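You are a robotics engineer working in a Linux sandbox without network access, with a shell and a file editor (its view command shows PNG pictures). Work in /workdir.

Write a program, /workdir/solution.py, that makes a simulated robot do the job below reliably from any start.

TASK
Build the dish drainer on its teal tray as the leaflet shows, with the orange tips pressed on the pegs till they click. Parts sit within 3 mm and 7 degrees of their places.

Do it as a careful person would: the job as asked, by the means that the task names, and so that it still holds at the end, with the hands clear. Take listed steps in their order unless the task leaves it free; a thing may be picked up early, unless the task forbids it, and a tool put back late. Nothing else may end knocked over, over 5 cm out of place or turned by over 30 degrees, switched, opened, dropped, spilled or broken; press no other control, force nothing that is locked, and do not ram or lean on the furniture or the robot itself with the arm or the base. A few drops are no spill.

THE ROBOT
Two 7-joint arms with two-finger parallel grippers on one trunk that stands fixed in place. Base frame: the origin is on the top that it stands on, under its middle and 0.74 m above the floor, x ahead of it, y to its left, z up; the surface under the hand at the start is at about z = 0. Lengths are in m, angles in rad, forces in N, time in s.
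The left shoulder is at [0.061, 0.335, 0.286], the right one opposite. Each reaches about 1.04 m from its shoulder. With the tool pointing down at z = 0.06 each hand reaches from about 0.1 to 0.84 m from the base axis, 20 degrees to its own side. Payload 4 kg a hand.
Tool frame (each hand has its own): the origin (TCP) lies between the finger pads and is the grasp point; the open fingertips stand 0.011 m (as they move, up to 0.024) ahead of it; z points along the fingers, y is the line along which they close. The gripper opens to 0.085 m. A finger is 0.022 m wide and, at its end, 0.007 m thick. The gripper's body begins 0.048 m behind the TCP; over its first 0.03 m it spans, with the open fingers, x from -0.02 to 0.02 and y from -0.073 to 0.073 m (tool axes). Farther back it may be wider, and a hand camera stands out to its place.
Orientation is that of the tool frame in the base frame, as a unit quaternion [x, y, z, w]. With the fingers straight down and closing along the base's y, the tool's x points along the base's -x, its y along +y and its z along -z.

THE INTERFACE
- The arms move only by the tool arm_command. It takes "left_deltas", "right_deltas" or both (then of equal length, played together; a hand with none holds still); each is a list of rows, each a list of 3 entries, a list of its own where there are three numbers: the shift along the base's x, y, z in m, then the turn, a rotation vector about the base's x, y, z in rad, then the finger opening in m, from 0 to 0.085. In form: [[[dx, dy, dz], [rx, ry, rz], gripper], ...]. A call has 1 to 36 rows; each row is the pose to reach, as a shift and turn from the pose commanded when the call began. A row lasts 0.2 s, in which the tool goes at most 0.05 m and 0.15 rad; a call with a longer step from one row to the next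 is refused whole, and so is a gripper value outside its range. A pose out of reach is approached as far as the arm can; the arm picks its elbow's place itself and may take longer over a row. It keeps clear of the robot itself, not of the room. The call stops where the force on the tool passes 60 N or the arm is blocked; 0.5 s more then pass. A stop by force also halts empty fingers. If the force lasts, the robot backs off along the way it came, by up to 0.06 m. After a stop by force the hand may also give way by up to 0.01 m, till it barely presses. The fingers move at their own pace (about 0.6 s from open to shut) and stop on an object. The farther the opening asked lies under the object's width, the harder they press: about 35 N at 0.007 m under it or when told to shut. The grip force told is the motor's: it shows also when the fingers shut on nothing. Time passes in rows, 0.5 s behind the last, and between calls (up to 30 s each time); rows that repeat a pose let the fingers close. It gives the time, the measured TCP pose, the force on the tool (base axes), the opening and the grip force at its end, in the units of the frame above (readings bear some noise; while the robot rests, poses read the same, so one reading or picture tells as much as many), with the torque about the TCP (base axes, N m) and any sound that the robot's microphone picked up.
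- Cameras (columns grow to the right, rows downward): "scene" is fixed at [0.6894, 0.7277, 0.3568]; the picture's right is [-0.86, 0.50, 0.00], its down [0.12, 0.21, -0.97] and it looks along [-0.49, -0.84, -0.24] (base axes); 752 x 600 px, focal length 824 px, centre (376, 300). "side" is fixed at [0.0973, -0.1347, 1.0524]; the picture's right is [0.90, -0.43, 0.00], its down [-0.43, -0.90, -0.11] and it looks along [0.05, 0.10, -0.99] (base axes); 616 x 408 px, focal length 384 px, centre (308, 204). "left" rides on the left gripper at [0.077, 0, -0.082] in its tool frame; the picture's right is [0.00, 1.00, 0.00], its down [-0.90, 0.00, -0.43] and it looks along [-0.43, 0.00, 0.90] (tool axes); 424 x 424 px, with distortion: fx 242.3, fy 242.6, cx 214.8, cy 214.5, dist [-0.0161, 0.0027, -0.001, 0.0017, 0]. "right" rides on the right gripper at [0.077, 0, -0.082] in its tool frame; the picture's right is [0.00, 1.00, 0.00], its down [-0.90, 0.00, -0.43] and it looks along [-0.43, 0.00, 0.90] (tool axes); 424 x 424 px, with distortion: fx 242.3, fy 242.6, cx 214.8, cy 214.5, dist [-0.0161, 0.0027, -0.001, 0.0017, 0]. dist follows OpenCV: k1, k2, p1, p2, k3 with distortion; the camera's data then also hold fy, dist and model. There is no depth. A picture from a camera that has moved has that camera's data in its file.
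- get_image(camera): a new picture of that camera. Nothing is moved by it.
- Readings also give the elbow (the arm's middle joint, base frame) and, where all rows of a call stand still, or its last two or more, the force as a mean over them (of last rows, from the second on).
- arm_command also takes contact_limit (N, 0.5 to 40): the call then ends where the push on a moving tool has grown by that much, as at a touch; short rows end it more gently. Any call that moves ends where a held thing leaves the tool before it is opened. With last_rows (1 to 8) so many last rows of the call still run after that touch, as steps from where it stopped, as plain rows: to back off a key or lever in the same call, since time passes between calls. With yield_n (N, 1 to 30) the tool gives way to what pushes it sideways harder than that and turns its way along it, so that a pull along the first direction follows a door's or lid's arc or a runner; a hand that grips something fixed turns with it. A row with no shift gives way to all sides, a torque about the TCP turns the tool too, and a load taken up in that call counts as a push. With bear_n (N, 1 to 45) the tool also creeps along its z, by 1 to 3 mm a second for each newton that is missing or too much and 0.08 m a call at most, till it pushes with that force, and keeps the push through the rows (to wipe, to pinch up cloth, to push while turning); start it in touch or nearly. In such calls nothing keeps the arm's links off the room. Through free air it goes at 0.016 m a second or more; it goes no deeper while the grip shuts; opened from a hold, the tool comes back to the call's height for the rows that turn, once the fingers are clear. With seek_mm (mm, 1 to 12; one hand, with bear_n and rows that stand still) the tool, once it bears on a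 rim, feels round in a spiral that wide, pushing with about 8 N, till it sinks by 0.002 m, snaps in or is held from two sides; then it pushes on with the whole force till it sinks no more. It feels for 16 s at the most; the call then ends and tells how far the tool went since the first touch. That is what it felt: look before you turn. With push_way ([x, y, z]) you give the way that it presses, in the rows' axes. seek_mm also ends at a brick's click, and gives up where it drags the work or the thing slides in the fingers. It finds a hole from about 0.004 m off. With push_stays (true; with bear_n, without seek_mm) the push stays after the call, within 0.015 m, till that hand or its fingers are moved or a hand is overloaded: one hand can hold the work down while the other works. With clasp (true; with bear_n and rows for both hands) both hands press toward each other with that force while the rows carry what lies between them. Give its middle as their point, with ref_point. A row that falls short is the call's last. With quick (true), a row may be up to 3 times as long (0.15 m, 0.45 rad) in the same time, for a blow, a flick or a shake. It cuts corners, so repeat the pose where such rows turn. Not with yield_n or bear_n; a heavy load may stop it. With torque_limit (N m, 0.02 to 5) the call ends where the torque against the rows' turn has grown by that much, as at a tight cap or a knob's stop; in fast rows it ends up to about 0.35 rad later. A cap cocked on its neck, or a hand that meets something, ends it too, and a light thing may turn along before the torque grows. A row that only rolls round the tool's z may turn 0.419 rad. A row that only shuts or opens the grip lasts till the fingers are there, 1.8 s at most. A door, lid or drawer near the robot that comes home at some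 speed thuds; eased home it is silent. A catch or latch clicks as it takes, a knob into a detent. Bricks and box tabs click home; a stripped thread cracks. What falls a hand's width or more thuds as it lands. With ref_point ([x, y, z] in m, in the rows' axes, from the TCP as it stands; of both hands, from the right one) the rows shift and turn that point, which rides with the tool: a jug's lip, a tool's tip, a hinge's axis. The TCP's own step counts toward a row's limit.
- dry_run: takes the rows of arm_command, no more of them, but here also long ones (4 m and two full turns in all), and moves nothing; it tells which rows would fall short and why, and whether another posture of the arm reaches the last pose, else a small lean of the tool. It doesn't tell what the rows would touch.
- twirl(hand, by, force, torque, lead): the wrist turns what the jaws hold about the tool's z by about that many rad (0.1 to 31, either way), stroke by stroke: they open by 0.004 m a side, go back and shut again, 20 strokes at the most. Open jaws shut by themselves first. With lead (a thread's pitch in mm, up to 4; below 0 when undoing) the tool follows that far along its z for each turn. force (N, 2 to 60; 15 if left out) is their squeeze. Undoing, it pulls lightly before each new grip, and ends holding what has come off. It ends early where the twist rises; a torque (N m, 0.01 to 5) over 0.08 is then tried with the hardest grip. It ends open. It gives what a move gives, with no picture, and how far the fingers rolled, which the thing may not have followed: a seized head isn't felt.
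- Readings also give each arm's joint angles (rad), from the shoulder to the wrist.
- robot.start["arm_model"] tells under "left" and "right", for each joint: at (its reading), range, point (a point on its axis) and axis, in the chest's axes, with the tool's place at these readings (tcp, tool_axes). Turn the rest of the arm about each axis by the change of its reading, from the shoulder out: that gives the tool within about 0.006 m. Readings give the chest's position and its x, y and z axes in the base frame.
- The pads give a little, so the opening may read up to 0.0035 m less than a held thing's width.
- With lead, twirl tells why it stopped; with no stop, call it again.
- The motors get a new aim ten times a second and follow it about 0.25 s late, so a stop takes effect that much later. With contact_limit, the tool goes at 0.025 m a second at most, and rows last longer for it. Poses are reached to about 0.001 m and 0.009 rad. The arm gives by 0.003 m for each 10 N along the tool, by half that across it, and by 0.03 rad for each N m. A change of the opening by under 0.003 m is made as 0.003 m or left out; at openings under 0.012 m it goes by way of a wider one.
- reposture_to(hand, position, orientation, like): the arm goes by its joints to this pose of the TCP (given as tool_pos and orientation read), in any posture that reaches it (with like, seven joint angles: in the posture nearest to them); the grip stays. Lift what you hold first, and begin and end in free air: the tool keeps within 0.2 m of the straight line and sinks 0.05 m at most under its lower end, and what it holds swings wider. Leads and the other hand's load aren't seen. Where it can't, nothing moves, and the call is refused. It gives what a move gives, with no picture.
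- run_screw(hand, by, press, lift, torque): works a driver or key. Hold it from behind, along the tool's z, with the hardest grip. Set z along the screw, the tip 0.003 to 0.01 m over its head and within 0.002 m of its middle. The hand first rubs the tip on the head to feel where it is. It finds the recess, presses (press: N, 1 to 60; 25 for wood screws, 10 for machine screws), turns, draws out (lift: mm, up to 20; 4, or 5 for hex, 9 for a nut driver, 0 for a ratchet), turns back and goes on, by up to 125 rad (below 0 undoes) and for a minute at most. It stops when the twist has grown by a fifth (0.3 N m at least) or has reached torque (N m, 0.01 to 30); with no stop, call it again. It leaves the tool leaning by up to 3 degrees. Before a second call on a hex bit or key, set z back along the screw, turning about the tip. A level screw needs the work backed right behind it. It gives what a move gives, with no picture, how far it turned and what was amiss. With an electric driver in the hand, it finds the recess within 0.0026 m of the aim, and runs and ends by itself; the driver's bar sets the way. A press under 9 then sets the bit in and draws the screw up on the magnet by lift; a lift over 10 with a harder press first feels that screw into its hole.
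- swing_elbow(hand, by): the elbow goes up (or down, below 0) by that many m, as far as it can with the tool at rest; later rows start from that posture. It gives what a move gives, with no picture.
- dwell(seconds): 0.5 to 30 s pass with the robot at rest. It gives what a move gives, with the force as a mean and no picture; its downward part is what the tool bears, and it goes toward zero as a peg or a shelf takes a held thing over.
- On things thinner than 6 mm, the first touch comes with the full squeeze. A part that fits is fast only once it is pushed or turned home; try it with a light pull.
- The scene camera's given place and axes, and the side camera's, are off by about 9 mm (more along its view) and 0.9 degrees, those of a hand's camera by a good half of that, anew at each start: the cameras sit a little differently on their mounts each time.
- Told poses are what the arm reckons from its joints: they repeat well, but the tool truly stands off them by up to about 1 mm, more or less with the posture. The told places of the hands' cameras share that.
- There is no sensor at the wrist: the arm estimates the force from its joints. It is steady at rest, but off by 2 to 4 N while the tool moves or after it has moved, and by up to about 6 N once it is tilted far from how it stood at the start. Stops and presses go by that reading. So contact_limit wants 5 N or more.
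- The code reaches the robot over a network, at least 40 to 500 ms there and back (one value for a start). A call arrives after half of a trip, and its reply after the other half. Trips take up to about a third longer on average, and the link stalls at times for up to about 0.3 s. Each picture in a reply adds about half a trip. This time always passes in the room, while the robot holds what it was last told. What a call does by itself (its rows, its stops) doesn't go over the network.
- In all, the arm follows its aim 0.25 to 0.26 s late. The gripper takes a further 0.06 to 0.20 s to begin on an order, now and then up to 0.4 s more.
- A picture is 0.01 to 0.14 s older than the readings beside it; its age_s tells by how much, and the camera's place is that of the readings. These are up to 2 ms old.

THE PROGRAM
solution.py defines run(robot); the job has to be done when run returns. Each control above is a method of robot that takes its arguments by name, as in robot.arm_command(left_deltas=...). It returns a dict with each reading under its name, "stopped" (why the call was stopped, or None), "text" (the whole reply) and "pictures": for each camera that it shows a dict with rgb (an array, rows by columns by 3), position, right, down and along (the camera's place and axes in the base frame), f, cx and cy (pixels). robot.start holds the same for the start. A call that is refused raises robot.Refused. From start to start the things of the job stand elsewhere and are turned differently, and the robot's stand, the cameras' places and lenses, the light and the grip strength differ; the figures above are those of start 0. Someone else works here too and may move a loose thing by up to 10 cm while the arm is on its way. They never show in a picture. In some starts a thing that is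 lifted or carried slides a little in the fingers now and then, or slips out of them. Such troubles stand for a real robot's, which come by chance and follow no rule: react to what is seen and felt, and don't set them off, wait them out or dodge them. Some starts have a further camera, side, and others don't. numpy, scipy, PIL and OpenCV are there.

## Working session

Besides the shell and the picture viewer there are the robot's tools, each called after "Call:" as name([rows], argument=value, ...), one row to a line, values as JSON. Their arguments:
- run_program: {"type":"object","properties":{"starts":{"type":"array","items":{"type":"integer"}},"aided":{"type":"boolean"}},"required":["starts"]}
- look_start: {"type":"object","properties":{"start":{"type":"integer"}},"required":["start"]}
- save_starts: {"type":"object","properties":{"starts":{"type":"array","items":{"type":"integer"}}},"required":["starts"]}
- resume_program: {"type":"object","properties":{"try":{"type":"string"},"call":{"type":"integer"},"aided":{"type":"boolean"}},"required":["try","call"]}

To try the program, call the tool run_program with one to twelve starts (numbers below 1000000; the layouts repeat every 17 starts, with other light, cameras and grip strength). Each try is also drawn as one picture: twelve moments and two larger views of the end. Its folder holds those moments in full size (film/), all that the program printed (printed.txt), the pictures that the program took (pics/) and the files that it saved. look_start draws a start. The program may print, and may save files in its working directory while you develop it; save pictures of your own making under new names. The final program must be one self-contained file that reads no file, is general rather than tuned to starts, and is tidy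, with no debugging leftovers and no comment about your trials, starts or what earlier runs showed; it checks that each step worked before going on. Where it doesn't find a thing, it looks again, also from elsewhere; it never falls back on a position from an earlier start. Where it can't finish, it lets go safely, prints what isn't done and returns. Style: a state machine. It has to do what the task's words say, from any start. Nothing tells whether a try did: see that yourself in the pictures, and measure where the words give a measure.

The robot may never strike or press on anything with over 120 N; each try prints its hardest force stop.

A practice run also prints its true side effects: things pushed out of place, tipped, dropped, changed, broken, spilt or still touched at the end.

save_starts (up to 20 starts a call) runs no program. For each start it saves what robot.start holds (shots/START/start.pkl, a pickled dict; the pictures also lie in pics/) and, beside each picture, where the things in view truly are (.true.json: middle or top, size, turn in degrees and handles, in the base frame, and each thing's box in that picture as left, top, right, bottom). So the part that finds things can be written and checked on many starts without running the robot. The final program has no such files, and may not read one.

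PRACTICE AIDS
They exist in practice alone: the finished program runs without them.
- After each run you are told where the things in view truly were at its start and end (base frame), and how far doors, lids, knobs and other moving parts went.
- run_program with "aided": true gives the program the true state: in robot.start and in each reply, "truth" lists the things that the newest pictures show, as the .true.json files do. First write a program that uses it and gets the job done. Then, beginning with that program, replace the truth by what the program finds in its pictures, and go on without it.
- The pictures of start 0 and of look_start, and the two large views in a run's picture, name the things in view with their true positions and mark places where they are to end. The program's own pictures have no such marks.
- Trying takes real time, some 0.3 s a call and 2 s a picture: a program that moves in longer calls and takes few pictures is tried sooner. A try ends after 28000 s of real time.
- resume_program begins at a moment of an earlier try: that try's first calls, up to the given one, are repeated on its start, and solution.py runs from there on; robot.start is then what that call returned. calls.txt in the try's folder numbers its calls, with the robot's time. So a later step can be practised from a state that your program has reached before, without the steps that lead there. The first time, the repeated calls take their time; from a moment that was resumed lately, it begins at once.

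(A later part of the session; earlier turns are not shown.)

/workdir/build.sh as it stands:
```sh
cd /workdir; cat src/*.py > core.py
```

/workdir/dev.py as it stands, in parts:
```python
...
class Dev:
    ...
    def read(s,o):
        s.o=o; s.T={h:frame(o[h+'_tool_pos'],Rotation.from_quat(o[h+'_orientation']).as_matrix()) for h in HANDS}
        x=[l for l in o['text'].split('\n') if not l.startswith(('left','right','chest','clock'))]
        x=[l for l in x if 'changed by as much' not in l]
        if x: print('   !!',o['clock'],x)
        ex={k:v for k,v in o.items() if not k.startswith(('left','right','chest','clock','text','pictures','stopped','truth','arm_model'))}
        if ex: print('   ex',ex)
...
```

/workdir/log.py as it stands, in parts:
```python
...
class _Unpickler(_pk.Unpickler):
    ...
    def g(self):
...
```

```bash
cd /workdir; cat src/g_hunt.py; cat rec.py
```

```text
# ---------------------------------------------------------------- parts that have fallen

CELL = 3 * MM
HUNT_ROUNDS = ((2000, 30, 5, 10, 3.0), (500, 60, 3, 5, 2.0), (150, 120, 1.5, 2.5, 1.2))  # kept, tries, mm, degrees, blur


def height_map(solids, ceiling):
    """For each cell of the table, the top of the solids that stay under a ceiling."""
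    heights = np.zeros([round((high - low) / CELL) for low, high in WORKSPACE], np.float32)
    outlines = [Solids(pose, half, [is_round]).skin(1.0) for pose, half, is_round in zip(solids.poses, solids.halves, solids.rounds)]
    for points in sorted(outlines, key=lambda points: points[:, 2].max()):
        if points[:, 2].max() < ceiling:
            cells = np.round((points[:, 1::-1] - (WORKSPACE[1][0], WORKSPACE[0][0])) / CELL).astype(np.int32)
            cv2.fillConvexPoly(heights, cv2.convexHull(cells), points[:, 2].max())
    return heights


def strange_edges(view, shape, bodies, others):
    """The edges in a shape's colours that neither a known body nor the table's grain accounts for.

    They come as vectors of twice their angle.
    """
    dx, dy = (cv2.Sobel(view.soft, cv2.CV_32F, *order, scale=1 / 8) for order in ((1, 0), (0, 1)))
    xx, yy, xy = (dx * dx).sum(-1), (dy * dy).sum(-1), (dx * dy).sum(-1)
    wanted = cv2.dilate(view.colours[np.unique(shape.edges[:, 10]).astype(int)].max(0), np.ones((5, 5)))
    for body in bodies:
        t = trace(view, body.shape, body.pose, others.grown(-2 * MM))
        for pixel, way in zip(view.project(body.pose, t.points), t.normals[:, ::-1] * [2.5, -2.5]):
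            cv2.line(wanted, *np.round([pixel - way, pixel + way]).astype(int).tolist(), 0, 4)
    columns, rows = grid(*(np.arange(4, size, 8) for size in view.size))
    floor = view.on_level(np.c_[columns, rows], 0.0)
    screens = view.hand + Solids(*(array[others.halves.max(1) > 0.14] for array in (others.poses, others.halves, others.rounds)))
    useless = screens.hide(view.camera()[:3, 3], floor + 0.06 * (view.camera()[:3, 3] - floor)) | (floor[:, 0] < WORKSPACE[0][0])
    wanted *= 1 - cv2.resize(useless.reshape(view.size // 8).T.astype(np.float32), tuple(view.size))
    edges = np.dstack([xx - yy, 2 * xy]) / (xx + yy + 0.06 ** 2)[..., None]
    grain = np.dstack([cv2.medianBlur(np.uint8(128 + 127 * cv2.blur(part, (5, 5))), 101) for part in np.moveaxis(edges, -1, 0)])
    return (edges - (grain.astype(np.float32) - 128) / 127) * wanted[..., None]


def agreement(edges, poses, views, fields):
    """For each pose, how well the edge samples run along the fields' edges."""
    total = np.zeros(len(poses))
    for view, strange in zip(views, fields):
        for batch in np.array_split(np.arange(len(poses)), 1 + len(poses) // 5000):
            pixels = view.project(poses[batch], edges[:, :3])
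            dx, dy = np.moveaxis(unit(view.project(poses[batch], edges[:, :3] + MM * edges[:, 3:6]) - pixels), -1, 0)
            scale = view.focal[0] / np.linalg.norm(poses[batch, :3, 3] - view.told[:3, 3], axis=1)
            values = pick(strange, pixels + np.dstack([dy, -dx]) * np.outer(scale, edges[:, 9])[..., None])
            total[batch] += (values[..., 0] * (dy * dy - dx * dx) - values[..., 1] * 2 * dx * dy).mean(1)
    return total / len(views)


def dropped(shape, spots, others, random):
    """Random poses of a shape's middle over the spots, in which it touches what is under it."""
    faces = np.array([frame([0, 0, 0], pose[:3, :3]) for pose, _ in rests(shape)])
    poses = turn("z", random.uniform(0, 2 * math.pi, len(spots))) @ faces[random.integers(len(faces), size=len(spots))]
    tilts = random.normal(size=(len(spots), 3)) * random.choice([0, 0.2, 0.7], size=(len(spots), 1))
    poses[:, :3, :3] = Rotation.from_rotvec(tilts).as_matrix() @ poses[:, :3, :3]
    poses[:, :2, 3] = spots
    skin = random.permutation(shape.skin)[:48] - shape.middle
    for batch, ceiling in zip(np.array_split(poses, 16), itertools.cycle([0.04, 0.04, 0.04, 0.135])):
        points = moved(batch, skin)
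        under = pick(height_map(others, ceiling), (points[..., 1::-1] - (WORKSPACE[1][0], WORKSPACE[0][0])) / CELL)
        batch[:, 2, 3] = (under - points[..., 2]).max(1)
    return poses


def varied(poses, merits, count, quota):
    """The best poses in their order, but no more than a quota from any one place."""
    poses = poses[np.argsort(-merits)[:40 * count]]
    cells = np.unique(np.round(poses[:, :2, 3] / 0.03), axis=0, return_inverse=True)[1]
    return poses[np.sort(np.concatenate([np.flatnonzero(cells == cell)[:quota] for cell in range(cells.max() + 1)]))[:count]]


def mouth_evidence(pose, views, others):
    """Above 0 where a cup's mouth shows as a hollow or its bottom as a plain face, below 0 for the reverse."""
    x, y = grid(np.linspace(-1, 1, 22), np.linspace(-1, 1, 29))
    shading, total = np.c_[x ** 0, x, y, x * x, y * y, x * y], 0.0
    for view, end in itertools.product(views, (1, -1)):
        points = moved(pose, CUP.middle + np.c_[21 * x, 28 * y, 39.5 * end * x ** 0] * MM)
        pixels = view.project(np.eye(4), points)
        shows = view.inside(pixels) & ~(CUP.solids.at(pose) + view.hand + others).hide(view.camera()[:3, 3], points)
        if shows.mean() > 0.4 and np.linalg.eigvalsh(np.cov(pixels[shows].T))[0] > 3 ** 2:
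            light = np.log(pick(view.sharp, pixels)[shows].mean(-1) + 0.05)
            rough = light - shading[shows] @ np.linalg.lstsq(shading[shows], light, rcond=None)[0]
            total += end * math.log(rough.std() / 0.04)
    return total


def hunt(shape, place, views, bodies, others):
    """Likely poses, best first, of a part that lies anyhow, most probably near a place."""
    if not views:
        return []
    random = np.random.default_rng(len(views))
    fields = [cv2.copyMakeBorder(strange_edges(view, shape, bodies, others)[1:-1, 1:-1], 1, 1, 1, 1, cv2.BORDER_CONSTANT)
              for view in views]

    def blurred(width):
        return [cv2.GaussianBlur(strange, (0, 0), width) for strange in fields]

    xs, ys = (np.arange(low, high, CELL) for low, high in WORKSPACE)
    cells = np.c_[(*grid(xs, ys, [0.015]),)]
    busy = sum(pick(np.linalg.norm(strange, axis=-1), view.project(np.eye(4), cells).reshape(len(xs), len(ys), 2))
               for view, strange in zip(views, blurred(2)))
    busy = cv2.GaussianBlur(busy, (0, 0), 0.3 * np.ptp(shape.skin, axis=0).max() / CELL).ravel().astype(float) ** 2
    busy *= 0.1 + np.exp(-(np.linalg.norm(cells[:, :2] - place[:2], axis=1) / 0.16) ** 2) + 1e-12
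    poses = dropped(shape, random.choice(cells[:, :2], 240000, p=busy / busy.sum()), others, random)
    edges = random.permutation(shape.edges)
    edges[:, :3] -= shape.middle
    merits = agreement(edges[:32], poses, views, blurred(4))
    for kept, tries, stride, swing, width in HUNT_ROUNDS:
        poses = varied(poses, merits, kept, kept // 25)
        steps = random.normal(size=(len(poses), tries, 6)) * spread_of(stride, swing) * np.linspace(0, 1.3, tries)[:, None]
        brood = np.array([nudged(pose, step) for pose, step in zip(poses, steps)])
        merits = agreement(edges[:64], brood.reshape(-1, 4, 4), views, blurred(width)).reshape(-1, tries)
        poses, merits = brood[np.arange(len(brood)), merits.argmax(1)], merits.max(1)
    chosen = []
    for pose in poses[np.argsort(-merits)]:
        near = [other for other in chosen if gap(pose, other)[0] < 0.04]
        if len(near) < 4 and all(gap(pose, other)[0] > 8 * MM or pose[:3, 2] @ other[:3, 2] < 0.97 for other in near):
            chosen.append(pose)
    return np.array(chosen[:14]) @ shift(*-shape.middle)


# ---- dev recorder
import pickle as _pk, time as _tm, traceback as _tb
class Recorder:
    def __init__(s, robot):
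        s._r = robot; s.Refused = robot.Refused; s.start = robot.start; s._f = open('calls.pkl', 'wb'); s.n = 0; s.clock = 0
        s._dump('start', {}, robot.start)
    def _dump(s, name, kw, o):
        if isinstance(o, dict):
            s.clock = o.get('clock', s.clock); s.truth = o.get('truth')
            o = dict(o); o['pictures'] = {k: dict(p, rgb=cv2.imencode('.png', np.asarray(p['rgb'], np.uint8))[1].tobytes()) for k, p in (o.get('pictures') or {}).items()}
        _pk.dump((name, kw, o), s._f); s._f.flush(); s.n += 1
    def __getattr__(s, name):
        f = getattr(s._r, name)
        def call(**kw):
            if s.n > 1100: raise SystemExit('too many calls')
            try: o = f(**kw)
            except s.Refused as e:
                s._dump(name, kw, 'REFUSED ' + str(e)); raise
            s._dump(name, kw, o); return o
        return call
```

```bash
cd /workdir; python - <<'EOF'
p='src/a_geom.py'
s=open(p).read()
doc='''"""Builds the dish drainer on its tray, in the leaflet's order: hoops, cup, divider, pegs, tips.

Every thing is a small solid model whose edges are fitted to the pictures of the hands' cameras.
A part is measured before it is taken, in the fingers, over its seat and after it is let go; what
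was moved, has slid or has fallen is looked for and handled anew. `Job` is the state machine.
"""
'''
if not s.startswith('"""'): open(p,'w').write(doc+s)
EOF
sh build.sh; cp core.py solution.py; python -m pyflakes solution.py; python -c "import solution"; awk 'length>140' solution.py | wc -l; df -h /workdir | tail -1; du -sh runs
```

```text
0
/dev/vda        252G  5.3G   76G   7% /
3.5G	runs
python3.13: No module named pyflakes
```

```bash
cd /workdir; cat > lint.py <<'EOF'
import ast, re, sys, builtins, collections
s=open('core.py').read(); t=ast.parse(s)
words=collections.Counter(re.findall(r'[A-Za-z_]\w*', s))
for n in ast.walk(t):
    if isinstance(n,(ast.FunctionDef,ast.ClassDef)) and words[n.name]<2 and words[n.name.upper()]<1: print('unused def', n.name)
    if isinstance(n,(ast.Import,ast.ImportFrom)):
        for a in n.names:
            if words[a.asname or a.name]<2: print('unused import', a.name)
    if isinstance(n,ast.Attribute) and isinstance(n.ctx,ast.Store) and words[n.attr]<2: print('unused attr', n.attr)
for n in t.body:
    if isinstance(n,ast.Assign):
        for x in ast.walk(n):
            if isinstance(x,ast.Name) and isinstance(x.ctx,ast.Store) and words[x.id]<2: print('unused const', x.id)
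glob=set(dir(builtins))
import core; glob|=set(vars(core))
for f in ast.walk(t):
    if isinstance(f,ast.FunctionDef):
        st={x.id for x in ast.walk(f) if isinstance(x,ast.Name) and isinstance(x.ctx,ast.Store)}|{a.arg for g in ast.walk(f) if isinstance(g,(ast.FunctionDef,ast.Lambda)) for a in g.args.args+g.args.kwonlyargs}
        ld={x.id for x in ast.walk(f) if isinstance(x,ast.Name) and isinstance(x.ctx,ast.Load)}
        for v in st-ld-{'_','self'}: print('unused local', f.name, v)
import symtable
def walk(tb):
    for sy in tb.get_symbols():
        if sy.is_global() and sy.is_referenced() and sy.get_name() not in glob: print('undefined', tb.get_name(), sy.get_name())
    for c in tb.get_children(): walk(c)
walk(symtable.symtable(s,'core.py','exec'))
print('lint done')
EOF
python lint.py
```

```text
unused def __add__
undefined top x
undefined top y
undefined top flip
undefined top z
undefined top a
lint done
```

Call:
run_program(starts=[200,201,202,203,204,205,206,207,208,209,210,211])

```text
start 200: the program ran to its end; ended at 702 s after 352 calls; force stops 0; side effects: none; picture: runs/025_start200/film.png
truly, at the start (base frame, m): drainer tray middle [0.28, 0.12, 0.017], turned -176.0 degrees; plate hoop middle [0.187, 0.367, 0.053], turned -92.0 degrees; plate hoop middle [0.185, 0.327, 0.053], turned -92.0 degrees; plate hoop middle [0.184, 0.287, 0.053], turned -92.0 degrees; plate hoop middle [0.182, 0.247, 0.053], turned -92.0 degrees; cup peg middle [0.239, -0.17, 0.061], turned -89.0 degrees; cup peg middle [0.283, -0.169, 0.061], turned -89.0 degrees; cup peg middle [0.327, -0.168, 0.061], turned -89.0 degrees; cutlery cup middle [0.198, -0.023, 0.039], turned 110.0 degrees; cup divider middle [0.373, -0.166,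 0.055], turned -89.0 degrees; peg tip middle [0.252, 0.444, 0.009], turned -166.0 degrees; peg tip middle [0.421, -0.048, 0.009], turned -160.0 degrees; peg tip middle [0.214, -0.266, 0.009], turned 37.0 degrees; dish drainer leaflet middle [0.574, 0.105, 0.133], turned -91.0 degrees; peg block middle [0.307, -0.168, 0.014], turned -89.0 degrees; tile shard middle [0.405, -0.323, 0.007], turned -38.0 degrees
truly, at the end (base frame, m): drainer tray middle [0.28, 0.12, 0.017], turned -176.0 degrees; plate hoop middle [0.324, 0.123, 0.059], turned -176.0 degrees; plate hoop middle [0.292, 0.121, 0.059], turned -176.0 degrees; plate hoop middle [0.356, 0.126, 0.059], turned 4.0 degrees; plate hoop middle [0.388, 0.129, 0.059], turned 4.0 degrees; cup peg middle [0.241, 0.159, 0.067], turned -100.0 degrees; cup peg middle [0.181, 0.155, 0.067], turned 5.0 degrees; cup peg middle [0.247, 0.075, 0.067], turned -85.0 degrees; cutlery cup middle [0.186, 0.087, 0.053], turned -176.0 degrees; cup divider middle [0.186, 0.087, 0.065], turned 4.0 degrees; peg tip middle [0.181, 0.155, 0.116], turned 109.0 degrees; peg tip middle [0.247, 0.075, 0.116], turned -140.0 degrees; peg tip middle [0.241, 0.159, 0.116], turned -20.0 degrees; trivet frame middle [0.28, -0.59, 0.01], turned -90.0 degrees; tile shard middle [0.215, -0.419, 0.007], turned -37.0 degrees; tile shard middle [0.307, -0.419, 0.007], turned -94.0 degrees
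The dish drainer is built.

start 201: the program ran to its end; ended at 642 s after 320 calls; force stops 0; side effects: none; picture: runs/025_start201/film.png
truly, at the start (base frame, m): drainer tray middle [0.25, -0.024, 0.017], turned -3.0 degrees; plate hoop middle [0.277, 0.237, 0.053], turned -108.0 degrees; plate hoop middle [0.264, 0.199, 0.053], turned -108.0 degrees; plate hoop middle [0.252, 0.161, 0.053], turned -108.0 degrees; plate hoop middle [0.239, 0.124, 0.053], turned -108.0 degrees; cup peg middle [0.158, -0.348, 0.061], turned -90.0 degrees; cup peg middle [0.202, -0.348, 0.061], turned -90.0 degrees; cup peg middle [0.246, -0.348, 0.061], turned -90.0 degrees; cutlery cup middle [0.069, -0.449, 0.039], turned -89.0 degrees; cup divider middle [0.292, -0.348, 0.055], turned -90.0 degrees; peg tip middle [0.311, -0.193, 0.009], turned -159.0 degrees; peg tip middle [0.136, -0.228, 0.009], turned -141.0 degrees; peg tip middle [0.396, -0.374, 0.009], turned -92.0 degrees; tile shard middle [0.397, -0.616, 0.007], turned -100.0 degrees; tile shard middle [0.405, -0.523, 0.007], turned -38.0 degrees; mosaic trivet leaflet middle [0.579, -0.79, 0.133], turned -90.0 degrees
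truly, at the end (base frame, m): drainer tray middle [0.25, -0.024, 0.017], turned -3.0 degrees; plate hoop middle [0.238, -0.024, 0.059], turned 177.0 degrees; plate hoop middle [0.206, -0.022, 0.059], turned 177.0 degrees; plate hoop middle [0.174, -0.02, 0.059], turned 177.0 degrees; plate hoop middle [0.142, -0.019, 0.059], turned 177.0 degrees; cup peg middle [0.284, -0.069, 0.067], turned -93.0 degrees; cup peg middle [0.344, -0.072, 0.067], turned -167.0 degrees; cup peg middle [0.288, 0.015, 0.067], turned 87.0 degrees; cutlery cup middle [0.348, -0.004, 0.053], turned -3.0 degrees; cup divider middle [0.348, -0.005, 0.065], turned -3.0 degrees; peg tip middle [0.344, -0.072, 0.116], turned -142.0 degrees; peg tip middle [0.284, -0.069, 0.116], turned -145.0 degrees; peg tip middle [0.288, 0.015, 0.116], turned -20.0 degrees; soap pump middle [0.385, 0.655, 0.079], turned -90.0 degrees; tile shard middle [0.22, -0.521, 0.007], turned -94.0 degrees; pump block middle [0.355, 0.655, 0.036], turned -90.0 degrees
The dish drainer is built.

start 202: the program ran to its end; ended at 899 s after 386 calls; force stops 0; side effects: none; picture: runs/025_start202/film.png
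truly, at the start (base frame, m): drainer tray middle [0.16, 0.026, 0.017], turned 96.0 degrees; plate hoop middle [0.424, 0.309, 0.053], turned -79.0 degrees; plate hoop middle [0.432, 0.269, 0.053], turned -79.0 degrees; plate hoop middle [0.44, 0.23, 0.053], turned -79.0 degrees; plate hoop middle [0.447, 0.191, 0.053], turned -79.0 degrees; cup peg middle [0.297, -0.187, 0.061], turned -69.0 degrees; cup peg middle [0.338, -0.171, 0.061], turned -69.0 degrees; cup peg middle [0.379, -0.155, 0.061], turned -69.0 degrees; cutlery cup middle [0.419, 0.091, 0.039], turned 84.0 degrees; cup divider middle [0.422, -0.139, 0.055], turned -69.0 degrees; peg tip middle [0.283, 0.146, 0.009], turned 154.0 degrees; peg tip middle [0.588, -0.208, 0.009], turned -139.0 degrees; peg tip middle [0.486, -0.224, 0.009], turned 102.0 degrees; dish drainer leaflet middle [0.626, 0.051, 0.133], turned -92.0 degrees; hoop block middle [0.436, 0.25, 0.013], turned -79.0 degrees; tile shard middle [0.455, -0.423, 0.007], turned -38.0 degrees
truly, at the end (base frame, m): drainer tray middle [0.16, 0.026, 0.017], turned 96.0 degrees; plate hoop middle [0.161, 0.013, 0.059], turned -84.0 degrees; plate hoop middle [0.165, -0.018, 0.059], turned -84.0 degrees; plate hoop middle [0.168, -0.05, 0.059], turned -84.0 degrees; plate hoop middle [0.172, -0.082, 0.059], turned -84.0 degrees; cup peg middle [0.198, 0.066, 0.067], turned -26.0 degrees; cup peg middle [0.192, 0.126, 0.067], turned -84.0 degrees; cup peg middle [0.114, 0.057, 0.067], turned -8.0 degrees; cutlery cup middle [0.125, 0.119, 0.053], turned 96.0 degrees; cup divider middle [0.124, 0.119, 0.065], turned -84.0 degrees; peg tip middle [0.192, 0.126, 0.116], turned 140.0 degrees; peg tip middle [0.198, 0.066, 0.116], turned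 -78.0 degrees; peg tip middle [0.114, 0.057, 0.116], turned 173.0 degrees; tile shard middle [0.265, -0.519, 0.007], turned -37.0 degrees; tile shard middle [0.357, -0.519, 0.007], turned -94.0 degrees; tile shard middle [0.27, -0.421, 0.007], turned -94.0 degrees
The dish drainer is built.

start 203: the program ran to its end; ended at 658 s after 302 calls; force stops 0; side effects: none; picture: runs/025_start203/film.png
truly, at the start (base frame, m): drainer tray middle [0.221, 0.1, 0.017], turned 55.0 degrees; plate hoop middle [0.301, 0.439, 0.053], turned -91.0 degrees; plate hoop middle [0.3, 0.399, 0.053], turned -91.0 degrees; plate hoop middle [0.299, 0.359, 0.053], turned -91.0 degrees; plate hoop middle [0.298, 0.319, 0.053], turned -91.0 degrees; cup peg middle [0.277, -0.258, 0.061], turned -77.0 degrees; cup peg middle [0.32, -0.248, 0.061], turned -77.0 degrees; cup peg middle [0.363, -0.238, 0.061], turned -77.0 degrees; cutlery cup middle [0.424, -0.044, 0.039], turned 78.0 degrees; cup divider middle [0.408, -0.227, 0.055], turned -77.0 degrees; peg tip middle [0.442, 0.261, 0.009], turned 92.0 degrees; peg tip middle [0.479, 0.308, 0.009], turned -102.0 degrees; peg tip middle [0.372, -0.147, 0.009], turned 80.0 degrees; dish drainer leaflet middle [0.624, 0.103, 0.133], turned -87.0 degrees; peg block middle [0.343, -0.242, 0.014], turned -77.0 degrees; hoop block middle [0.299, 0.379, 0.013], turned -91.0 degrees
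truly, at the end (base frame, m): drainer tray middle [0.221, 0.1, 0.017], turned 55.0 degrees; plate hoop middle [0.178, 0.038, 0.059], turned -125.0 degrees; plate hoop middle [0.196, 0.064, 0.059], turned -125.0 degrees; plate hoop middle [0.214, 0.09, 0.059], turned -125.0 degrees; plate hoop middle [0.159, 0.011, 0.059], turned -125.0 degrees; cup peg middle [0.276, 0.106, 0.067], turned -34.0 degrees; cup peg middle [0.31, 0.155, 0.067], turned 65.0 degrees; cup peg middle [0.207, 0.154, 0.067], turned -57.0 degrees; cutlery cup middle [0.255, 0.194, 0.053], turned 55.0 degrees; cup divider middle [0.255, 0.193, 0.065], turned -125.0 degrees; peg tip middle [0.207, 0.154, 0.116], turned 42.0 degrees; peg tip middle [0.31, 0.155, 0.116], turned -114.0 degrees; peg tip middle [0.276, 0.106, 0.116], turned 91.0 degrees; tile shard middle [0.265, -0.469, 0.007], turned -37.0 degrees; trivet frame middle [0.33, -0.64, 0.01], turned -90.0 degrees; tile shard middle [0.357, -0.469, 0.007], turned -94.0 degrees
The dish drainer is built.

start 204: the program ran to its end; ended at 678 s after 294 calls; force stops 0; side effects: none; picture: runs/025_start204/film.png
truly, at the start (base frame, m): drainer tray middle [0.325, 0.011, 0.017], turned -82.0 degrees; plate hoop middle [0.233, 0.318, 0.053], turned -78.0 degrees; plate hoop middle [0.241, 0.279, 0.053], turned -78.0 degrees; plate hoop middle [0.249, 0.24, 0.053], turned -78.0 degrees; plate hoop middle [0.258, 0.201, 0.053], turned -78.0 degrees; cup peg middle [0.205, -0.311, 0.061], turned -100.0 degrees; cup peg middle [0.248, -0.319, 0.061], turned -100.0 degrees; cup peg middle [0.291, -0.327, 0.061], turned -100.0 degrees; cutlery cup middle [0.463, -0.346, 0.039], turned -152.0 degrees;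 cup divider middle [0.337, -0.335, 0.055], turned -100.0 degrees; peg tip middle [0.417, -0.219, 0.009], turned -153.0 degrees; peg tip middle [0.264, -0.169, 0.009], turned 68.0 degrees; peg tip middle [0.132, -0.019, 0.009], turned -49.0 degrees; dish drainer leaflet middle [0.606, 0.016, 0.133], turned -89.0 degrees; tile shard middle [0.455, -0.473, 0.007], turned -38.0 degrees; tile shard middle [0.357, -0.473, 0.007], turned -120.0 degrees
truly, at the end (base frame, m): drainer tray middle [0.325, 0.011, 0.017], turned -82.0 degrees; plate hoop middle [0.323, 0.023, 0.059], turned -82.0 degrees; plate hoop middle [0.319, 0.055, 0.059], turned -83.0 degrees; plate hoop middle [0.315, 0.087, 0.059], turned -82.0 degrees; plate hoop middle [0.31, 0.118, 0.059], turned -82.0 degrees; cup peg middle [0.287, -0.03, 0.067], turned 39.0 degrees; cup peg middle [0.295, -0.09, 0.067], turned -8.0 degrees; cup peg middle [0.371, -0.02, 0.067], turned 6.0 degrees; cutlery cup middle [0.362, -0.08, 0.053], turned -82.0 degrees; cup divider middle [0.362, -0.081, 0.065], turned -83.0 degrees; peg tip middle [0.371, -0.019, 0.116], turned -134.0 degrees; peg tip middle [0.287, -0.03, 0.116], turned 75.0 degrees; peg tip middle [0.295, -0.09, 0.116], turned -72.0 degrees; soap pump middle [0.375, 0.705, 0.079], turned -90.0 degrees; tile shard middle [0.265, -0.569, 0.007], turned -37.0 degrees; soap pump middle [0.435, 0.705, 0.079], turned -90.0 degrees
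The dish drainer is built.

start 205: the program ran to its end; ended at 644 s after 304 calls; force stops 0; side effects: none; picture: runs/025_start205/film.png
truly, at the start (base frame, m): drainer tray middle [0.286, 0.007, 0.017], turned -88.0 degrees; plate hoop middle [0.23, 0.351, 0.053], turned -75.0 degrees; plate hoop middle [0.24, 0.312, 0.053], turned -75.0 degrees; plate hoop middle [0.25, 0.274, 0.053], turned -75.0 degrees; plate hoop middle [0.261, 0.235, 0.053], turned -75.0 degrees; cup peg middle [0.196, -0.379, 0.061], turned -58.0 degrees; cup peg middle [0.234, -0.356, 0.061], turned -58.0 degrees; cup peg middle [0.271, -0.332, 0.061], turned -58.0 degrees; cutlery cup middle [0.129, -0.196, 0.039], turned -94.0 degrees; cup divider middle [0.31, -0.308, 0.055], turned -58.0 degrees; peg tip middle [0.159, 0.047, 0.009], turned 168.0 degrees; peg tip middle [0.499, 0.188, 0.009], turned -25.0 degrees; peg tip middle [0.122, 0.167, 0.009], turned 98.0 degrees; dish drainer leaflet middle [0.554, -0.062, 0.133], turned -88.0 degrees; tile shard middle [0.405, -0.473, 0.007], turned -38.0 degrees; peg block middle [0.254, -0.343, 0.014], turned -58.0 degrees
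truly, at the end (base frame, m): drainer tray middle [0.286, 0.007, 0.017], turned -88.0 degrees; plate hoop middle [0.285, 0.02, 0.059], turned -88.0 degrees; plate hoop middle [0.284, 0.051, 0.059], turned -88.0 degrees; plate hoop middle [0.283, 0.083, 0.059], turned -88.0 degrees; plate hoop middle [0.281, 0.115, 0.059], turned -88.0 degrees; cup peg middle [0.245, -0.03, 0.067], turned 110.0 degrees; cup peg middle [0.247, -0.09, 0.067], turned 34.0 degrees; cup peg middle [0.329, -0.027, 0.067], turned 2.0 degrees; cutlery cup middle [0.315, -0.088, 0.053], turned -88.0 degrees; cup divider middle [0.314, -0.088, 0.065], turned -88.0 degrees; peg tip middle [0.329, -0.027, 0.116], turned 142.0 degrees; peg tip middle [0.247, -0.09, 0.116], turned -63.0 degrees; peg tip middle [0.245, -0.03, 0.116], turned 104.0 degrees; soap pump middle [0.325, 0.705, 0.079], turned -90.0 degrees; tile shard middle [0.215, -0.569, 0.007], turned -37.0 degrees; tile shard middle [0.307, -0.569, 0.007], turned -94.0 degrees
The dish drainer is built.

start 206: the program ran to its end; ended at 655 s after 311 calls; force stops 0; side effects: none; picture: runs/025_start206/film.png
truly, at the start (base frame, m): drainer tray middle [0.234, 0.091, 0.017], turned -111.0 degrees; plate hoop middle [0.28, 0.423, 0.053], turned -61.0 degrees; plate hoop middle [0.299, 0.388, 0.053], turned -61.0 degrees; plate hoop middle [0.318, 0.353, 0.053], turned -61.0 degrees; plate hoop middle [0.338, 0.318, 0.053], turned -61.0 degrees; cup peg middle [0.167, -0.215, 0.061], turned -95.0 degrees; cup peg middle [0.211, -0.218, 0.061], turned -95.0 degrees; cup peg middle [0.255, -0.222, 0.061], turned -95.0 degrees; cutlery cup middle [0.243, -0.116, 0.039], turned -92.0 degrees;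 cup divider middle [0.301, -0.226, 0.055], turned -95.0 degrees; peg tip middle [0.197, 0.3, 0.009], turned 83.0 degrees; peg tip middle [0.376, -0.161, 0.009], turned -100.0 degrees; peg tip middle [0.435, 0.217, 0.009], turned 28.0 degrees; dish drainer leaflet middle [0.568, 0.118, 0.133], turned -88.0 degrees; hoop block middle [0.309, 0.371, 0.013], turned -61.0 degrees; peg block middle [0.235, -0.22, 0.014], turned -95.0 degrees
truly, at the end (base frame, m): drainer tray middle [0.234, 0.091, 0.017], turned -111.0 degrees; plate hoop middle [0.238, 0.102, 0.059], turned -110.0 degrees; plate hoop middle [0.25, 0.132, 0.059], turned -110.0 degrees; plate hoop middle [0.272, 0.192, 0.059], turned -111.0 degrees; plate hoop middle [0.261, 0.162, 0.059], turned -110.0 degrees; cup peg middle [0.182, 0.072, 0.067], turned 7.0 degrees; cup peg middle [0.161, 0.016, 0.067], turned 37.0 degrees; cup peg middle [0.261, 0.042, 0.067], turned -19.0 degrees; cutlery cup middle [0.224, -0.008, 0.053], turned -111.0 degrees; cup divider middle [0.224, -0.009, 0.065], turned -111.0 degrees; peg tip middle [0.182, 0.072, 0.116], turned 27.0 degrees; peg tip middle [0.261, 0.042, 0.116], turned -72.0 degrees; peg tip middle [0.161, 0.016, 0.116], turned -35.0 degrees; trivet frame middle [0.28, -0.64, 0.01], turned -90.0 degrees; tile shard middle [0.215, -0.469, 0.007], turned -37.0 degrees; soap pump middle [0.325, 0.805, 0.079], turned -90.0 degrees
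The dish drainer is built.

start 207: the program ran to its end; ended at 718 s after 321 calls; force stops 0; side effects: none; picture: runs/025_start207/film.png
truly, at the start (base frame, m): drainer tray middle [0.323, -0.004, 0.017], turned -88.0 degrees; plate hoop middle [0.33, 0.331, 0.053], turned -60.0 degrees; plate hoop middle [0.35, 0.296, 0.053], turned -60.0 degrees; plate hoop middle [0.37, 0.262, 0.053], turned -60.0 degrees; plate hoop middle [0.39, 0.227, 0.053], turned -60.0 degrees; cup peg middle [0.18, -0.328, 0.061], turned -92.0 degrees; cup peg middle [0.224, -0.33, 0.061], turned -92.0 degrees; cup peg middle [0.268, -0.331, 0.061], turned -92.0 degrees; cutlery cup middle [0.166, -0.002, 0.039], turned -147.0 degrees; cup divider middle [0.314, -0.333, 0.055], turned -92.0 degrees; peg tip middle [0.435, -0.207, 0.009], turned -11.0 degrees; peg tip middle [0.429, 0.073, 0.009], turned -36.0 degrees; peg tip middle [0.157, -0.092, 0.009], turned 49.0 degrees; dish drainer leaflet middle [0.575, -0.016, 0.133], turned -90.0 degrees; tile shard middle [0.455, -0.473, 0.007], turned -38.0 degrees; tile shard middle [0.357, -0.473, 0.007], turned -120.0 degrees
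truly, at the end (base frame, m): drainer tray middle [0.323, -0.004, 0.017], turned -88.0 degrees; plate hoop middle [0.323, 0.008, 0.059], turned -89.0 degrees; plate hoop middle [0.322, 0.04, 0.059], turned -88.0 degrees; plate hoop middle [0.321, 0.072, 0.059], turned -88.0 degrees; plate hoop middle [0.32, 0.104, 0.059], turned -89.0 degrees; cup peg middle [0.283, -0.041, 0.067], turned 51.0 degrees; cup peg middle [0.284, -0.101, 0.067], turned 17.0 degrees; cup peg middle [0.366, -0.039, 0.067], turned -9.0 degrees; cutlery cup middle [0.352, -0.099, 0.053], turned -88.0 degrees; cup divider middle [0.352, -0.098, 0.065], turned -89.0 degrees; peg tip middle [0.283, -0.041, 0.116], turned 18.0 degrees; peg tip middle [0.366, -0.039, 0.116], turned -45.0 degrees; peg tip middle [0.284, -0.101, 0.116], turned 66.0 degrees; soap pump middle [0.375, 0.705, 0.079], turned -90.0 degrees; tile shard middle [0.265, -0.569, 0.007], turned -37.0 degrees; soap pump middle [0.435, 0.705, 0.079], turned -90.0 degrees
The dish drainer is built.

start 208: the program ran to its end; ended at 760 s after 322 calls; force stops 0; side effects: none; picture: runs/025_start208/film.png
truly, at the start (base frame, m): drainer tray middle [0.285, -0.026, 0.017], turned 81.0 degrees; plate hoop middle [0.365, 0.373, 0.053], turned -127.0 degrees; plate hoop middle [0.341, 0.341, 0.053], turned -127.0 degrees; plate hoop middle [0.317, 0.309, 0.053], turned -127.0 degrees; plate hoop middle [0.293, 0.277, 0.053], turned -127.0 degrees; cup peg middle [0.231, -0.297, 0.061], turned -90.0 degrees; cup peg middle [0.275, -0.297, 0.061], turned -90.0 degrees; cup peg middle [0.319, -0.297, 0.061], turned -90.0 degrees; cutlery cup middle [0.137, 0.125, 0.039], turned 26.0 degrees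; cup divider middle [0.366, -0.297, 0.055], turned -90.0 degrees; peg tip middle [0.145, 0.205, 0.009], turned 141.0 degrees; peg tip middle [0.155, -0.202, 0.009], turned -54.0 degrees; peg tip middle [0.4, -0.216, 0.009], turned 43.0 degrees; dish drainer leaflet middle [0.547, -0.023, 0.133], turned -85.0 degrees; tile shard middle [0.405, -0.423, 0.007], turned -38.0 degrees; tile shard middle [0.397, -0.516, 0.007], turned -100.0 degrees
truly, at the end (base frame, m): drainer tray middle [0.285, -0.026, 0.017], turned 81.0 degrees; plate hoop middle [0.269, -0.133, 0.059], turned 81.0 degrees; plate hoop middle [0.274, -0.101, 0.059], turned 81.0 degrees; plate hoop middle [0.279, -0.07, 0.059], turned -99.0 degrees; plate hoop middle [0.283, -0.038, 0.059], turned -99.0 degrees; cup peg middle [0.332, 0.003, 0.067], turned -113.0 degrees; cup peg middle [0.341, 0.062, 0.067], turned -98.0 degrees; cup peg middle [0.249, 0.015, 0.067], turned -23.0 degrees; cutlery cup middle [0.274, 0.072, 0.053], turned 81.0 degrees; cup divider middle [0.273, 0.072, 0.065], turned -99.0 degrees; peg tip middle [0.332, 0.003, 0.116], turned 101.0 degrees; peg tip middle [0.341, 0.062, 0.116], turned -33.0 degrees; peg tip middle [0.249, 0.015, 0.116], turned 81.0 degrees; tile shard middle [0.215, -0.519, 0.007], turned -37.0 degrees; tile shard middle [0.307, -0.519, 0.007], turned -94.0 degrees; trivet frame middle [0.28, -0.69, 0.01], turned -90.0 degrees
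The dish drainer is built.

start 209: the program ran to its end; ended at 742 s after 338 calls; force stops 0; side effects: none; picture: runs/025_start209/film.png
truly, at the start (base frame, m): drainer tray middle [0.284, 0.11, 0.017], turned -98.0 degrees; plate hoop middle [0.37, 0.422, 0.053], turned -79.0 degrees; plate hoop middle [0.377, 0.383, 0.053], turned -79.0 degrees; plate hoop middle [0.384, 0.344, 0.053], turned -79.0 degrees; plate hoop middle [0.392, 0.304, 0.053], turned -79.0 degrees; cup peg middle [0.156, -0.23, 0.061], turned -93.0 degrees; cup peg middle [0.2, -0.233, 0.061], turned -93.0 degrees; cup peg middle [0.243, -0.235, 0.061], turned -93.0 degrees; cutlery cup middle [0.338, -0.113, 0.039], turned -73.0 degrees; cup divider middle [0.289, -0.238, 0.055], turned -93.0 degrees; peg tip middle [0.155, 0.016, 0.009], turned 55.0 degrees; peg tip middle [0.165, 0.07, 0.009], turned 43.0 degrees; peg tip middle [0.236, 0.285, 0.009], turned -101.0 degrees; dish drainer leaflet middle [0.523, 0.041, 0.133], turned -98.0 degrees; hoop block middle [0.381, 0.363, 0.013], turned -79.0 degrees; peg block middle [0.224, -0.234, 0.014], turned -93.0 degrees
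truly, at the end (base frame, m): drainer tray middle [0.284, 0.11, 0.017], turned -98.0 degrees; plate hoop middle [0.286, 0.122, 0.059], turned -98.0 degrees; plate hoop middle [0.29, 0.153, 0.059], turned -98.0 degrees; plate hoop middle [0.294, 0.185, 0.059], turned -98.0 degrees; plate hoop middle [0.299, 0.216, 0.059], turned -98.0 degrees; cup peg middle [0.237, 0.08, 0.067], turned 22.0 degrees; cup peg middle [0.229, 0.02, 0.067], turned 70.0 degrees; cup peg middle [0.321, 0.068, 0.067], turned 20.0 degrees; cutlery cup middle [0.297, 0.011, 0.053], turned -98.0 degrees; cup divider middle [0.297, 0.011, 0.065], turned -98.0 degrees; peg tip middle [0.229, 0.02, 0.116], turned -35.0 degrees; peg tip middle [0.321, 0.068, 0.116], turned -1.0 degrees; peg tip middle [0.237, 0.08, 0.116], turned -121.0 degrees; trivet frame middle [0.28, -0.64, 0.01], turned -90.0 degrees; tile shard middle [0.215, -0.469, 0.007], turned -37.0 degrees; tile shard middle [0.306, -0.469, 0.007], turned -94.0 degrees
The dish drainer is built.

start 210: the program ran to its end; ended at 709 s after 313 calls; force stops 0; side effects: none; picture: runs/025_start210/film.png
truly, at the start (base frame, m): drainer tray middle [0.294, 0.093, 0.017], turned -62.0 degrees; plate hoop middle [0.3, 0.436, 0.053], turned -97.0 degrees; plate hoop middle [0.294, 0.396, 0.053], turned -97.0 degrees; plate hoop middle [0.289, 0.357, 0.053], turned -97.0 degrees; plate hoop middle [0.284, 0.317, 0.053], turned -97.0 degrees; cup peg middle [0.262, -0.206, 0.061], turned -90.0 degrees; cup peg middle [0.306, -0.206, 0.061], turned -90.0 degrees; cup peg middle [0.35, -0.206, 0.061], turned -90.0 degrees; cutlery cup middle [0.177, -0.289, 0.039], turned -79.0 degrees; cup divider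 middle [0.396, -0.206, 0.055], turned -90.0 degrees; peg tip middle [0.473, -0.159, 0.009], turned 74.0 degrees; peg tip middle [0.292, -0.136, 0.009], turned -21.0 degrees; peg tip middle [0.476, -0.083, 0.009], turned 117.0 degrees; tile shard middle [0.455, -0.373, 0.007], turned -38.0 degrees; peg block middle [0.33, -0.206, 0.014], turned -90.0 degrees; tile shard middle [0.357, -0.373, 0.007], turned -120.0 degrees
truly, at the end (base frame, m): drainer tray middle [0.294, 0.093, 0.017], turned -62.0 degrees; plate hoop middle [0.274, 0.132, 0.059], turned 118.0 degrees; plate hoop middle [0.258, 0.16, 0.059], turned -62.0 degrees; plate hoop middle [0.288, 0.103, 0.059], turned -62.0 degrees; plate hoop middle [0.244, 0.188, 0.059], turned -62.0 degrees; cup peg middle [0.274, 0.041, 0.067], turned -47.0 degrees; cup peg middle [0.302, -0.012, 0.067], turned -63.0 degrees; cup peg middle [0.348, 0.081, 0.067], turned -61.0 degrees; cutlery cup middle [0.362, 0.021, 0.053], turned -62.0 degrees; cup divider middle [0.362, 0.02, 0.065], turned -62.0 degrees; peg tip middle [0.302, -0.012, 0.116], turned 102.0 degrees; peg tip middle [0.274, 0.041, 0.116], turned -34.0 degrees; peg tip middle [0.348, 0.081, 0.116], turned 147.0 degrees; tile shard middle [0.265, -0.469, 0.007], turned -37.0 degrees; trivet frame middle [0.33, -0.64, 0.01], turned -90.0 degrees; tile shard middle [0.357, -0.469, 0.007], turned -94.0 degrees
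The dish drainer is built.

start 211: the program ran to its end; ended at 625 s after 297 calls; force stops 0; side effects: none; picture: runs/025_start211/film.png
truly, at the start (base frame, m): drainer tray middle [0.182, 0.008, 0.017], turned -100.0 degrees; plate hoop middle [0.302, 0.315, 0.053], turned -99.0 degrees; plate hoop middle [0.295, 0.276, 0.053], turned -99.0 degrees; plate hoop middle [0.289, 0.236, 0.053], turned -99.0 degrees; plate hoop middle [0.283, 0.197, 0.053], turned -99.0 degrees; cup peg middle [0.185, -0.323, 0.061], turned -85.0 degrees; cup peg middle [0.229, -0.319, 0.061], turned -85.0 degrees; cup peg middle [0.273, -0.314, 0.061], turned -85.0 degrees; cutlery cup middle [0.123, -0.205, 0.039], turned 36.0 degrees; cup divider middle [0.319, -0.31, 0.055], turned -85.0 degrees; peg tip middle [0.038, 0.222, 0.009], turned -85.0 degrees; peg tip middle [0.33, 0.014, 0.009], turned 51.0 degrees; peg tip middle [0.039, -0.228, 0.009], turned -111.0 degrees; dish drainer leaflet middle [0.499, -0.008, 0.133], turned -96.0 degrees; tile shard middle [0.355, -0.474, 0.007], turned -38.0 degrees; tile shard middle [0.347, -0.566, 0.007], turned -100.0 degrees
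truly, at the end (base frame, m): drainer tray middle [0.182, 0.008, 0.017], turned -100.0 degrees; plate hoop middle [0.184, 0.02, 0.059], turned -100.0 degrees; plate hoop middle [0.19, 0.052, 0.059], turned -100.0 degrees; plate hoop middle [0.195, 0.083, 0.059], turned -100.0 degrees; plate hoop middle [0.2, 0.114, 0.059], turned -100.0 degrees; cup peg middle [0.135, -0.02, 0.067], turned -100.0 degrees; cup peg middle [0.124, -0.079, 0.067], turned -10.0 degrees; cup peg middle [0.217, -0.035, 0.067], turned -10.0 degrees; cutlery cup middle [0.191, -0.09, 0.053], turned -100.0 degrees; cup divider middle [0.191, -0.09, 0.065], turned -99.0 degrees; peg tip middle [0.135, -0.02, 0.116], turned -64.0 degrees; peg tip middle [0.217, -0.035, 0.116], turned 56.0 degrees; peg tip middle [0.124, -0.079, 0.116], turned -91.0 degrees; tile shard middle [0.257, -0.569, 0.007], turned -94.0 degrees; pump block middle [0.305, 0.705, 0.036], turned -90.0 degrees; tile shard middle [0.165, -0.569, 0.007], turned -37.0 degrees
The dish drainer is built.
```

View /workdir/runs/025_start202/film.png

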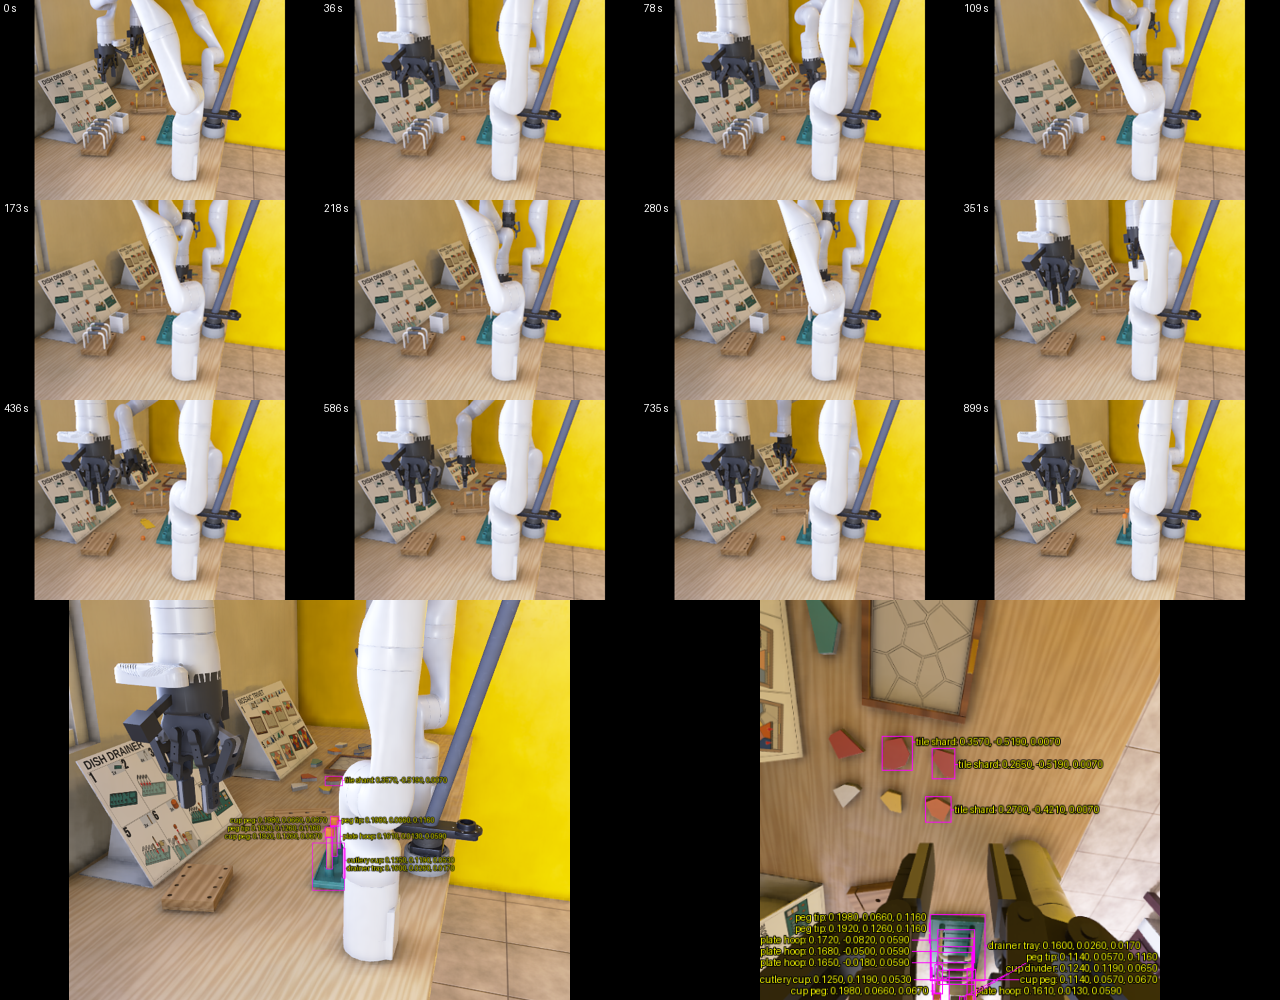

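```bash
cd /workdir; cp core.py core_025.py; cp -r src src_025; ls runs/025_start202; head -5 runs/025_start202/calls.txt | cut -c1-300; for d in runs/025_*; do echo $d $(grep -ci "left the tool" $d/calls.txt) $(grep -ci thud $d/calls.txt) $(grep -ci "snap\|click" $d/calls.txt); done
```

```text
calls.txt
film
film.png
pics
printed.txt
solution.py
1 2.0 s arm_command
2 3.7 s arm_command
3 13.0 s reposture_to
4 22.2 s reposture_to
5 24.6 s arm_command
runs/025_start200 0 0 0
runs/025_start201 0 0 0
runs/025_start202 0 0 0
runs/025_start203 0 0 0
runs/025_start204 0 0 0
runs/025_start205 0 0 0
runs/025_start206 0 0 0
runs/025_start207 0 0 0
runs/025_start208 0 0 0
runs/025_start209 0 0 0
runs/025_start210 0 0 0
runs/025_start211 0 0 0
```

```bash
cd /workdir; ls runs/025_start202/film; ls runs/025_start202/pics | wc -l; awk '$2>360 && $2<600' runs/025_start202/calls.txt | tr '\n' ';' | sed 's/ s arm_command/a/g; s/ s get_image/G/g; s/ s reposture_to/R/g'; ls runs/025_start202/pics | grep png | tr '\n' ' ' | cut -c1-2500
```

```text
00_0s.png
01_36s.png
02_78s.png
03_109s.png
04_173s.png
05_218s.png
06_280s.png
07_351s.png
08_436s.png
09_586s.png
10_735s.png
11_899s.png
276
152 360.4a;153 360.6G;154 370.8a;155 374.0a;156 374.1G;157 379.6a;158 379.7G;159 383.9a;160 384.0G;161 384.2G;162 387.1a;163 387.2G;164 387.5G;165 391.5a;166 392.7a;167 394.6a;168 394.7G;169 394.9G;170 399.5a;171 400.4R;172 404.7a;173 404.8G;174 406.5a;175 409.6a;176 409.7G;177 411.6a;178 413.3a;179 415.9a;180 417.4a;181 418.4a;182 419.5a;183 424.0a;184 424.1G;185 428.3a;186 428.4G;187 431.8a;188 431.9G;189 435.7a;190 435.9G;191 470.6a;192 471.7a;193 473.3R;194 478.2a;195 479.8a;196 480.0G;197 481.3a;198 487.5a;199 487.7G;200 489.4a;201 490.8a;202 494.3a;203 498.9a;204 501.6a;205 502.9a;206 505.1a;207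 517.4a;208 518.9a;209 519.8R;210 525.6a;211 529.4a;212 529.5G;213 531.0a;214 537.3a;215 537.5G;216 539.1a;217 540.6a;218 545.5a;219 547.7a;220 547.8G;221 552.6a;222 552.7G;223 553.0G;224 556.2a;225 556.5G;226 556.7G;227 559.5a;228 559.6G;229 559.9G;230 566.0a;231 567.8a;232 569.2a;233 570.7a;234 570.8G;235 571.0G;236 580.8a;237 581.7R;238 585.7a;239 585.9G;240 587.5a;241 590.7a;242 590.9G;243 592.5a;244 594.0a;245 597.9a;246 598.0G;000_left.png 000_right.png 000_scene.png 000_side.png 008_left.png 011_left.png 013_left.png 018_right.png 021_right.png 023_right.png 026_right.png 028_right.png 031_right.png 033_right.png 036_right.png 047_left.png 049_left.png 052_left.png 054_left.png 057_left.png 061_left.png 065_left.png 069_left.png 072_left.png 074_left.png 076_left.png 078_left.png 081_left.png 084_left.png 087_left.png 090_left.png 095_left.png 097_left.png 099_left.png 102_left.png 105_left.png 107_left.png 111_left.png 115_left.png 118_left.png 120_left.png 122_left.png 125_left.png 128_left.png 131_left.png 135_left.png 138_left.png 140_left.png 142_left.png 145_left.png 152_right.png 156_right.png 160_right.png 162_right.png 165_right.png 166_left.png 168_right.png 169_left.png 175_right.png 178_right.png 180_right.png 182_right.png 186_right.png 188_right.png 190_right.png 191_left.png 193_right.png 194_left.png 199_right.png 200_left.png 204_right.png 207_right.png 216_right.png 218_right.png 220_right.png 223_right.png 230_left.png 233_left.png 248_right.png 251_right.png 256_right.png 258_right.png 259_left.png 262_right.png 263_left.png 265_right.png 266_left.png 271_right.png 272_left.png 277_right.png 280_right.png 284_right.png 286_right.png 288_right.png 290_right.png 293_right.png 296_right.png 299_right.png 303_right.png 305_right.png 307_right.png 309_right.png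 311_right.png 314_right.png 317_right.png 320_right.png 324_right.png 326_right.png 328_right.png 330_right.png 332_right.png 335_right.png 338_right.png 341_right.png 345_right.png 347_right.png 349_right.png 356_right.png 364_left.png 367_left.png 371_left.png 373_left.png 375_left.png 383_left.png 388_right.png 391_right.png 394_right.png 396_right.png 398_right.png 401_right.png 404_right.png 407_right.png 412_right.png 415_right.png 417_right.png 424_right.png 426_right.png 428_right.png 
```

```bash
cd /workdir; python - <<'EOF'
from PIL import Image, ImageDraw
d='runs/025_start202/pics/'
names='180_right 182_right 186_right 188_right 190_right 191_left 199_right 200_left 204_right 207_right 216_right 218_right 220_right 223_right 230_left 233_left 248_right 251_right 256_right 258_right'.split()
W=300; im=Image.new('RGB',(5*W,4*W))
for i,n in enumerate(names):
    p=Image.open(d+n+'.png').convert('RGB').resize((W,W)); ImageDraw.Draw(p).text((4,4),n,fill=(255,0,255)); im.paste(p,(i%5*W,i//5*W))
im.save('v/m1.png')
EOF
```

```text
(no output)
```

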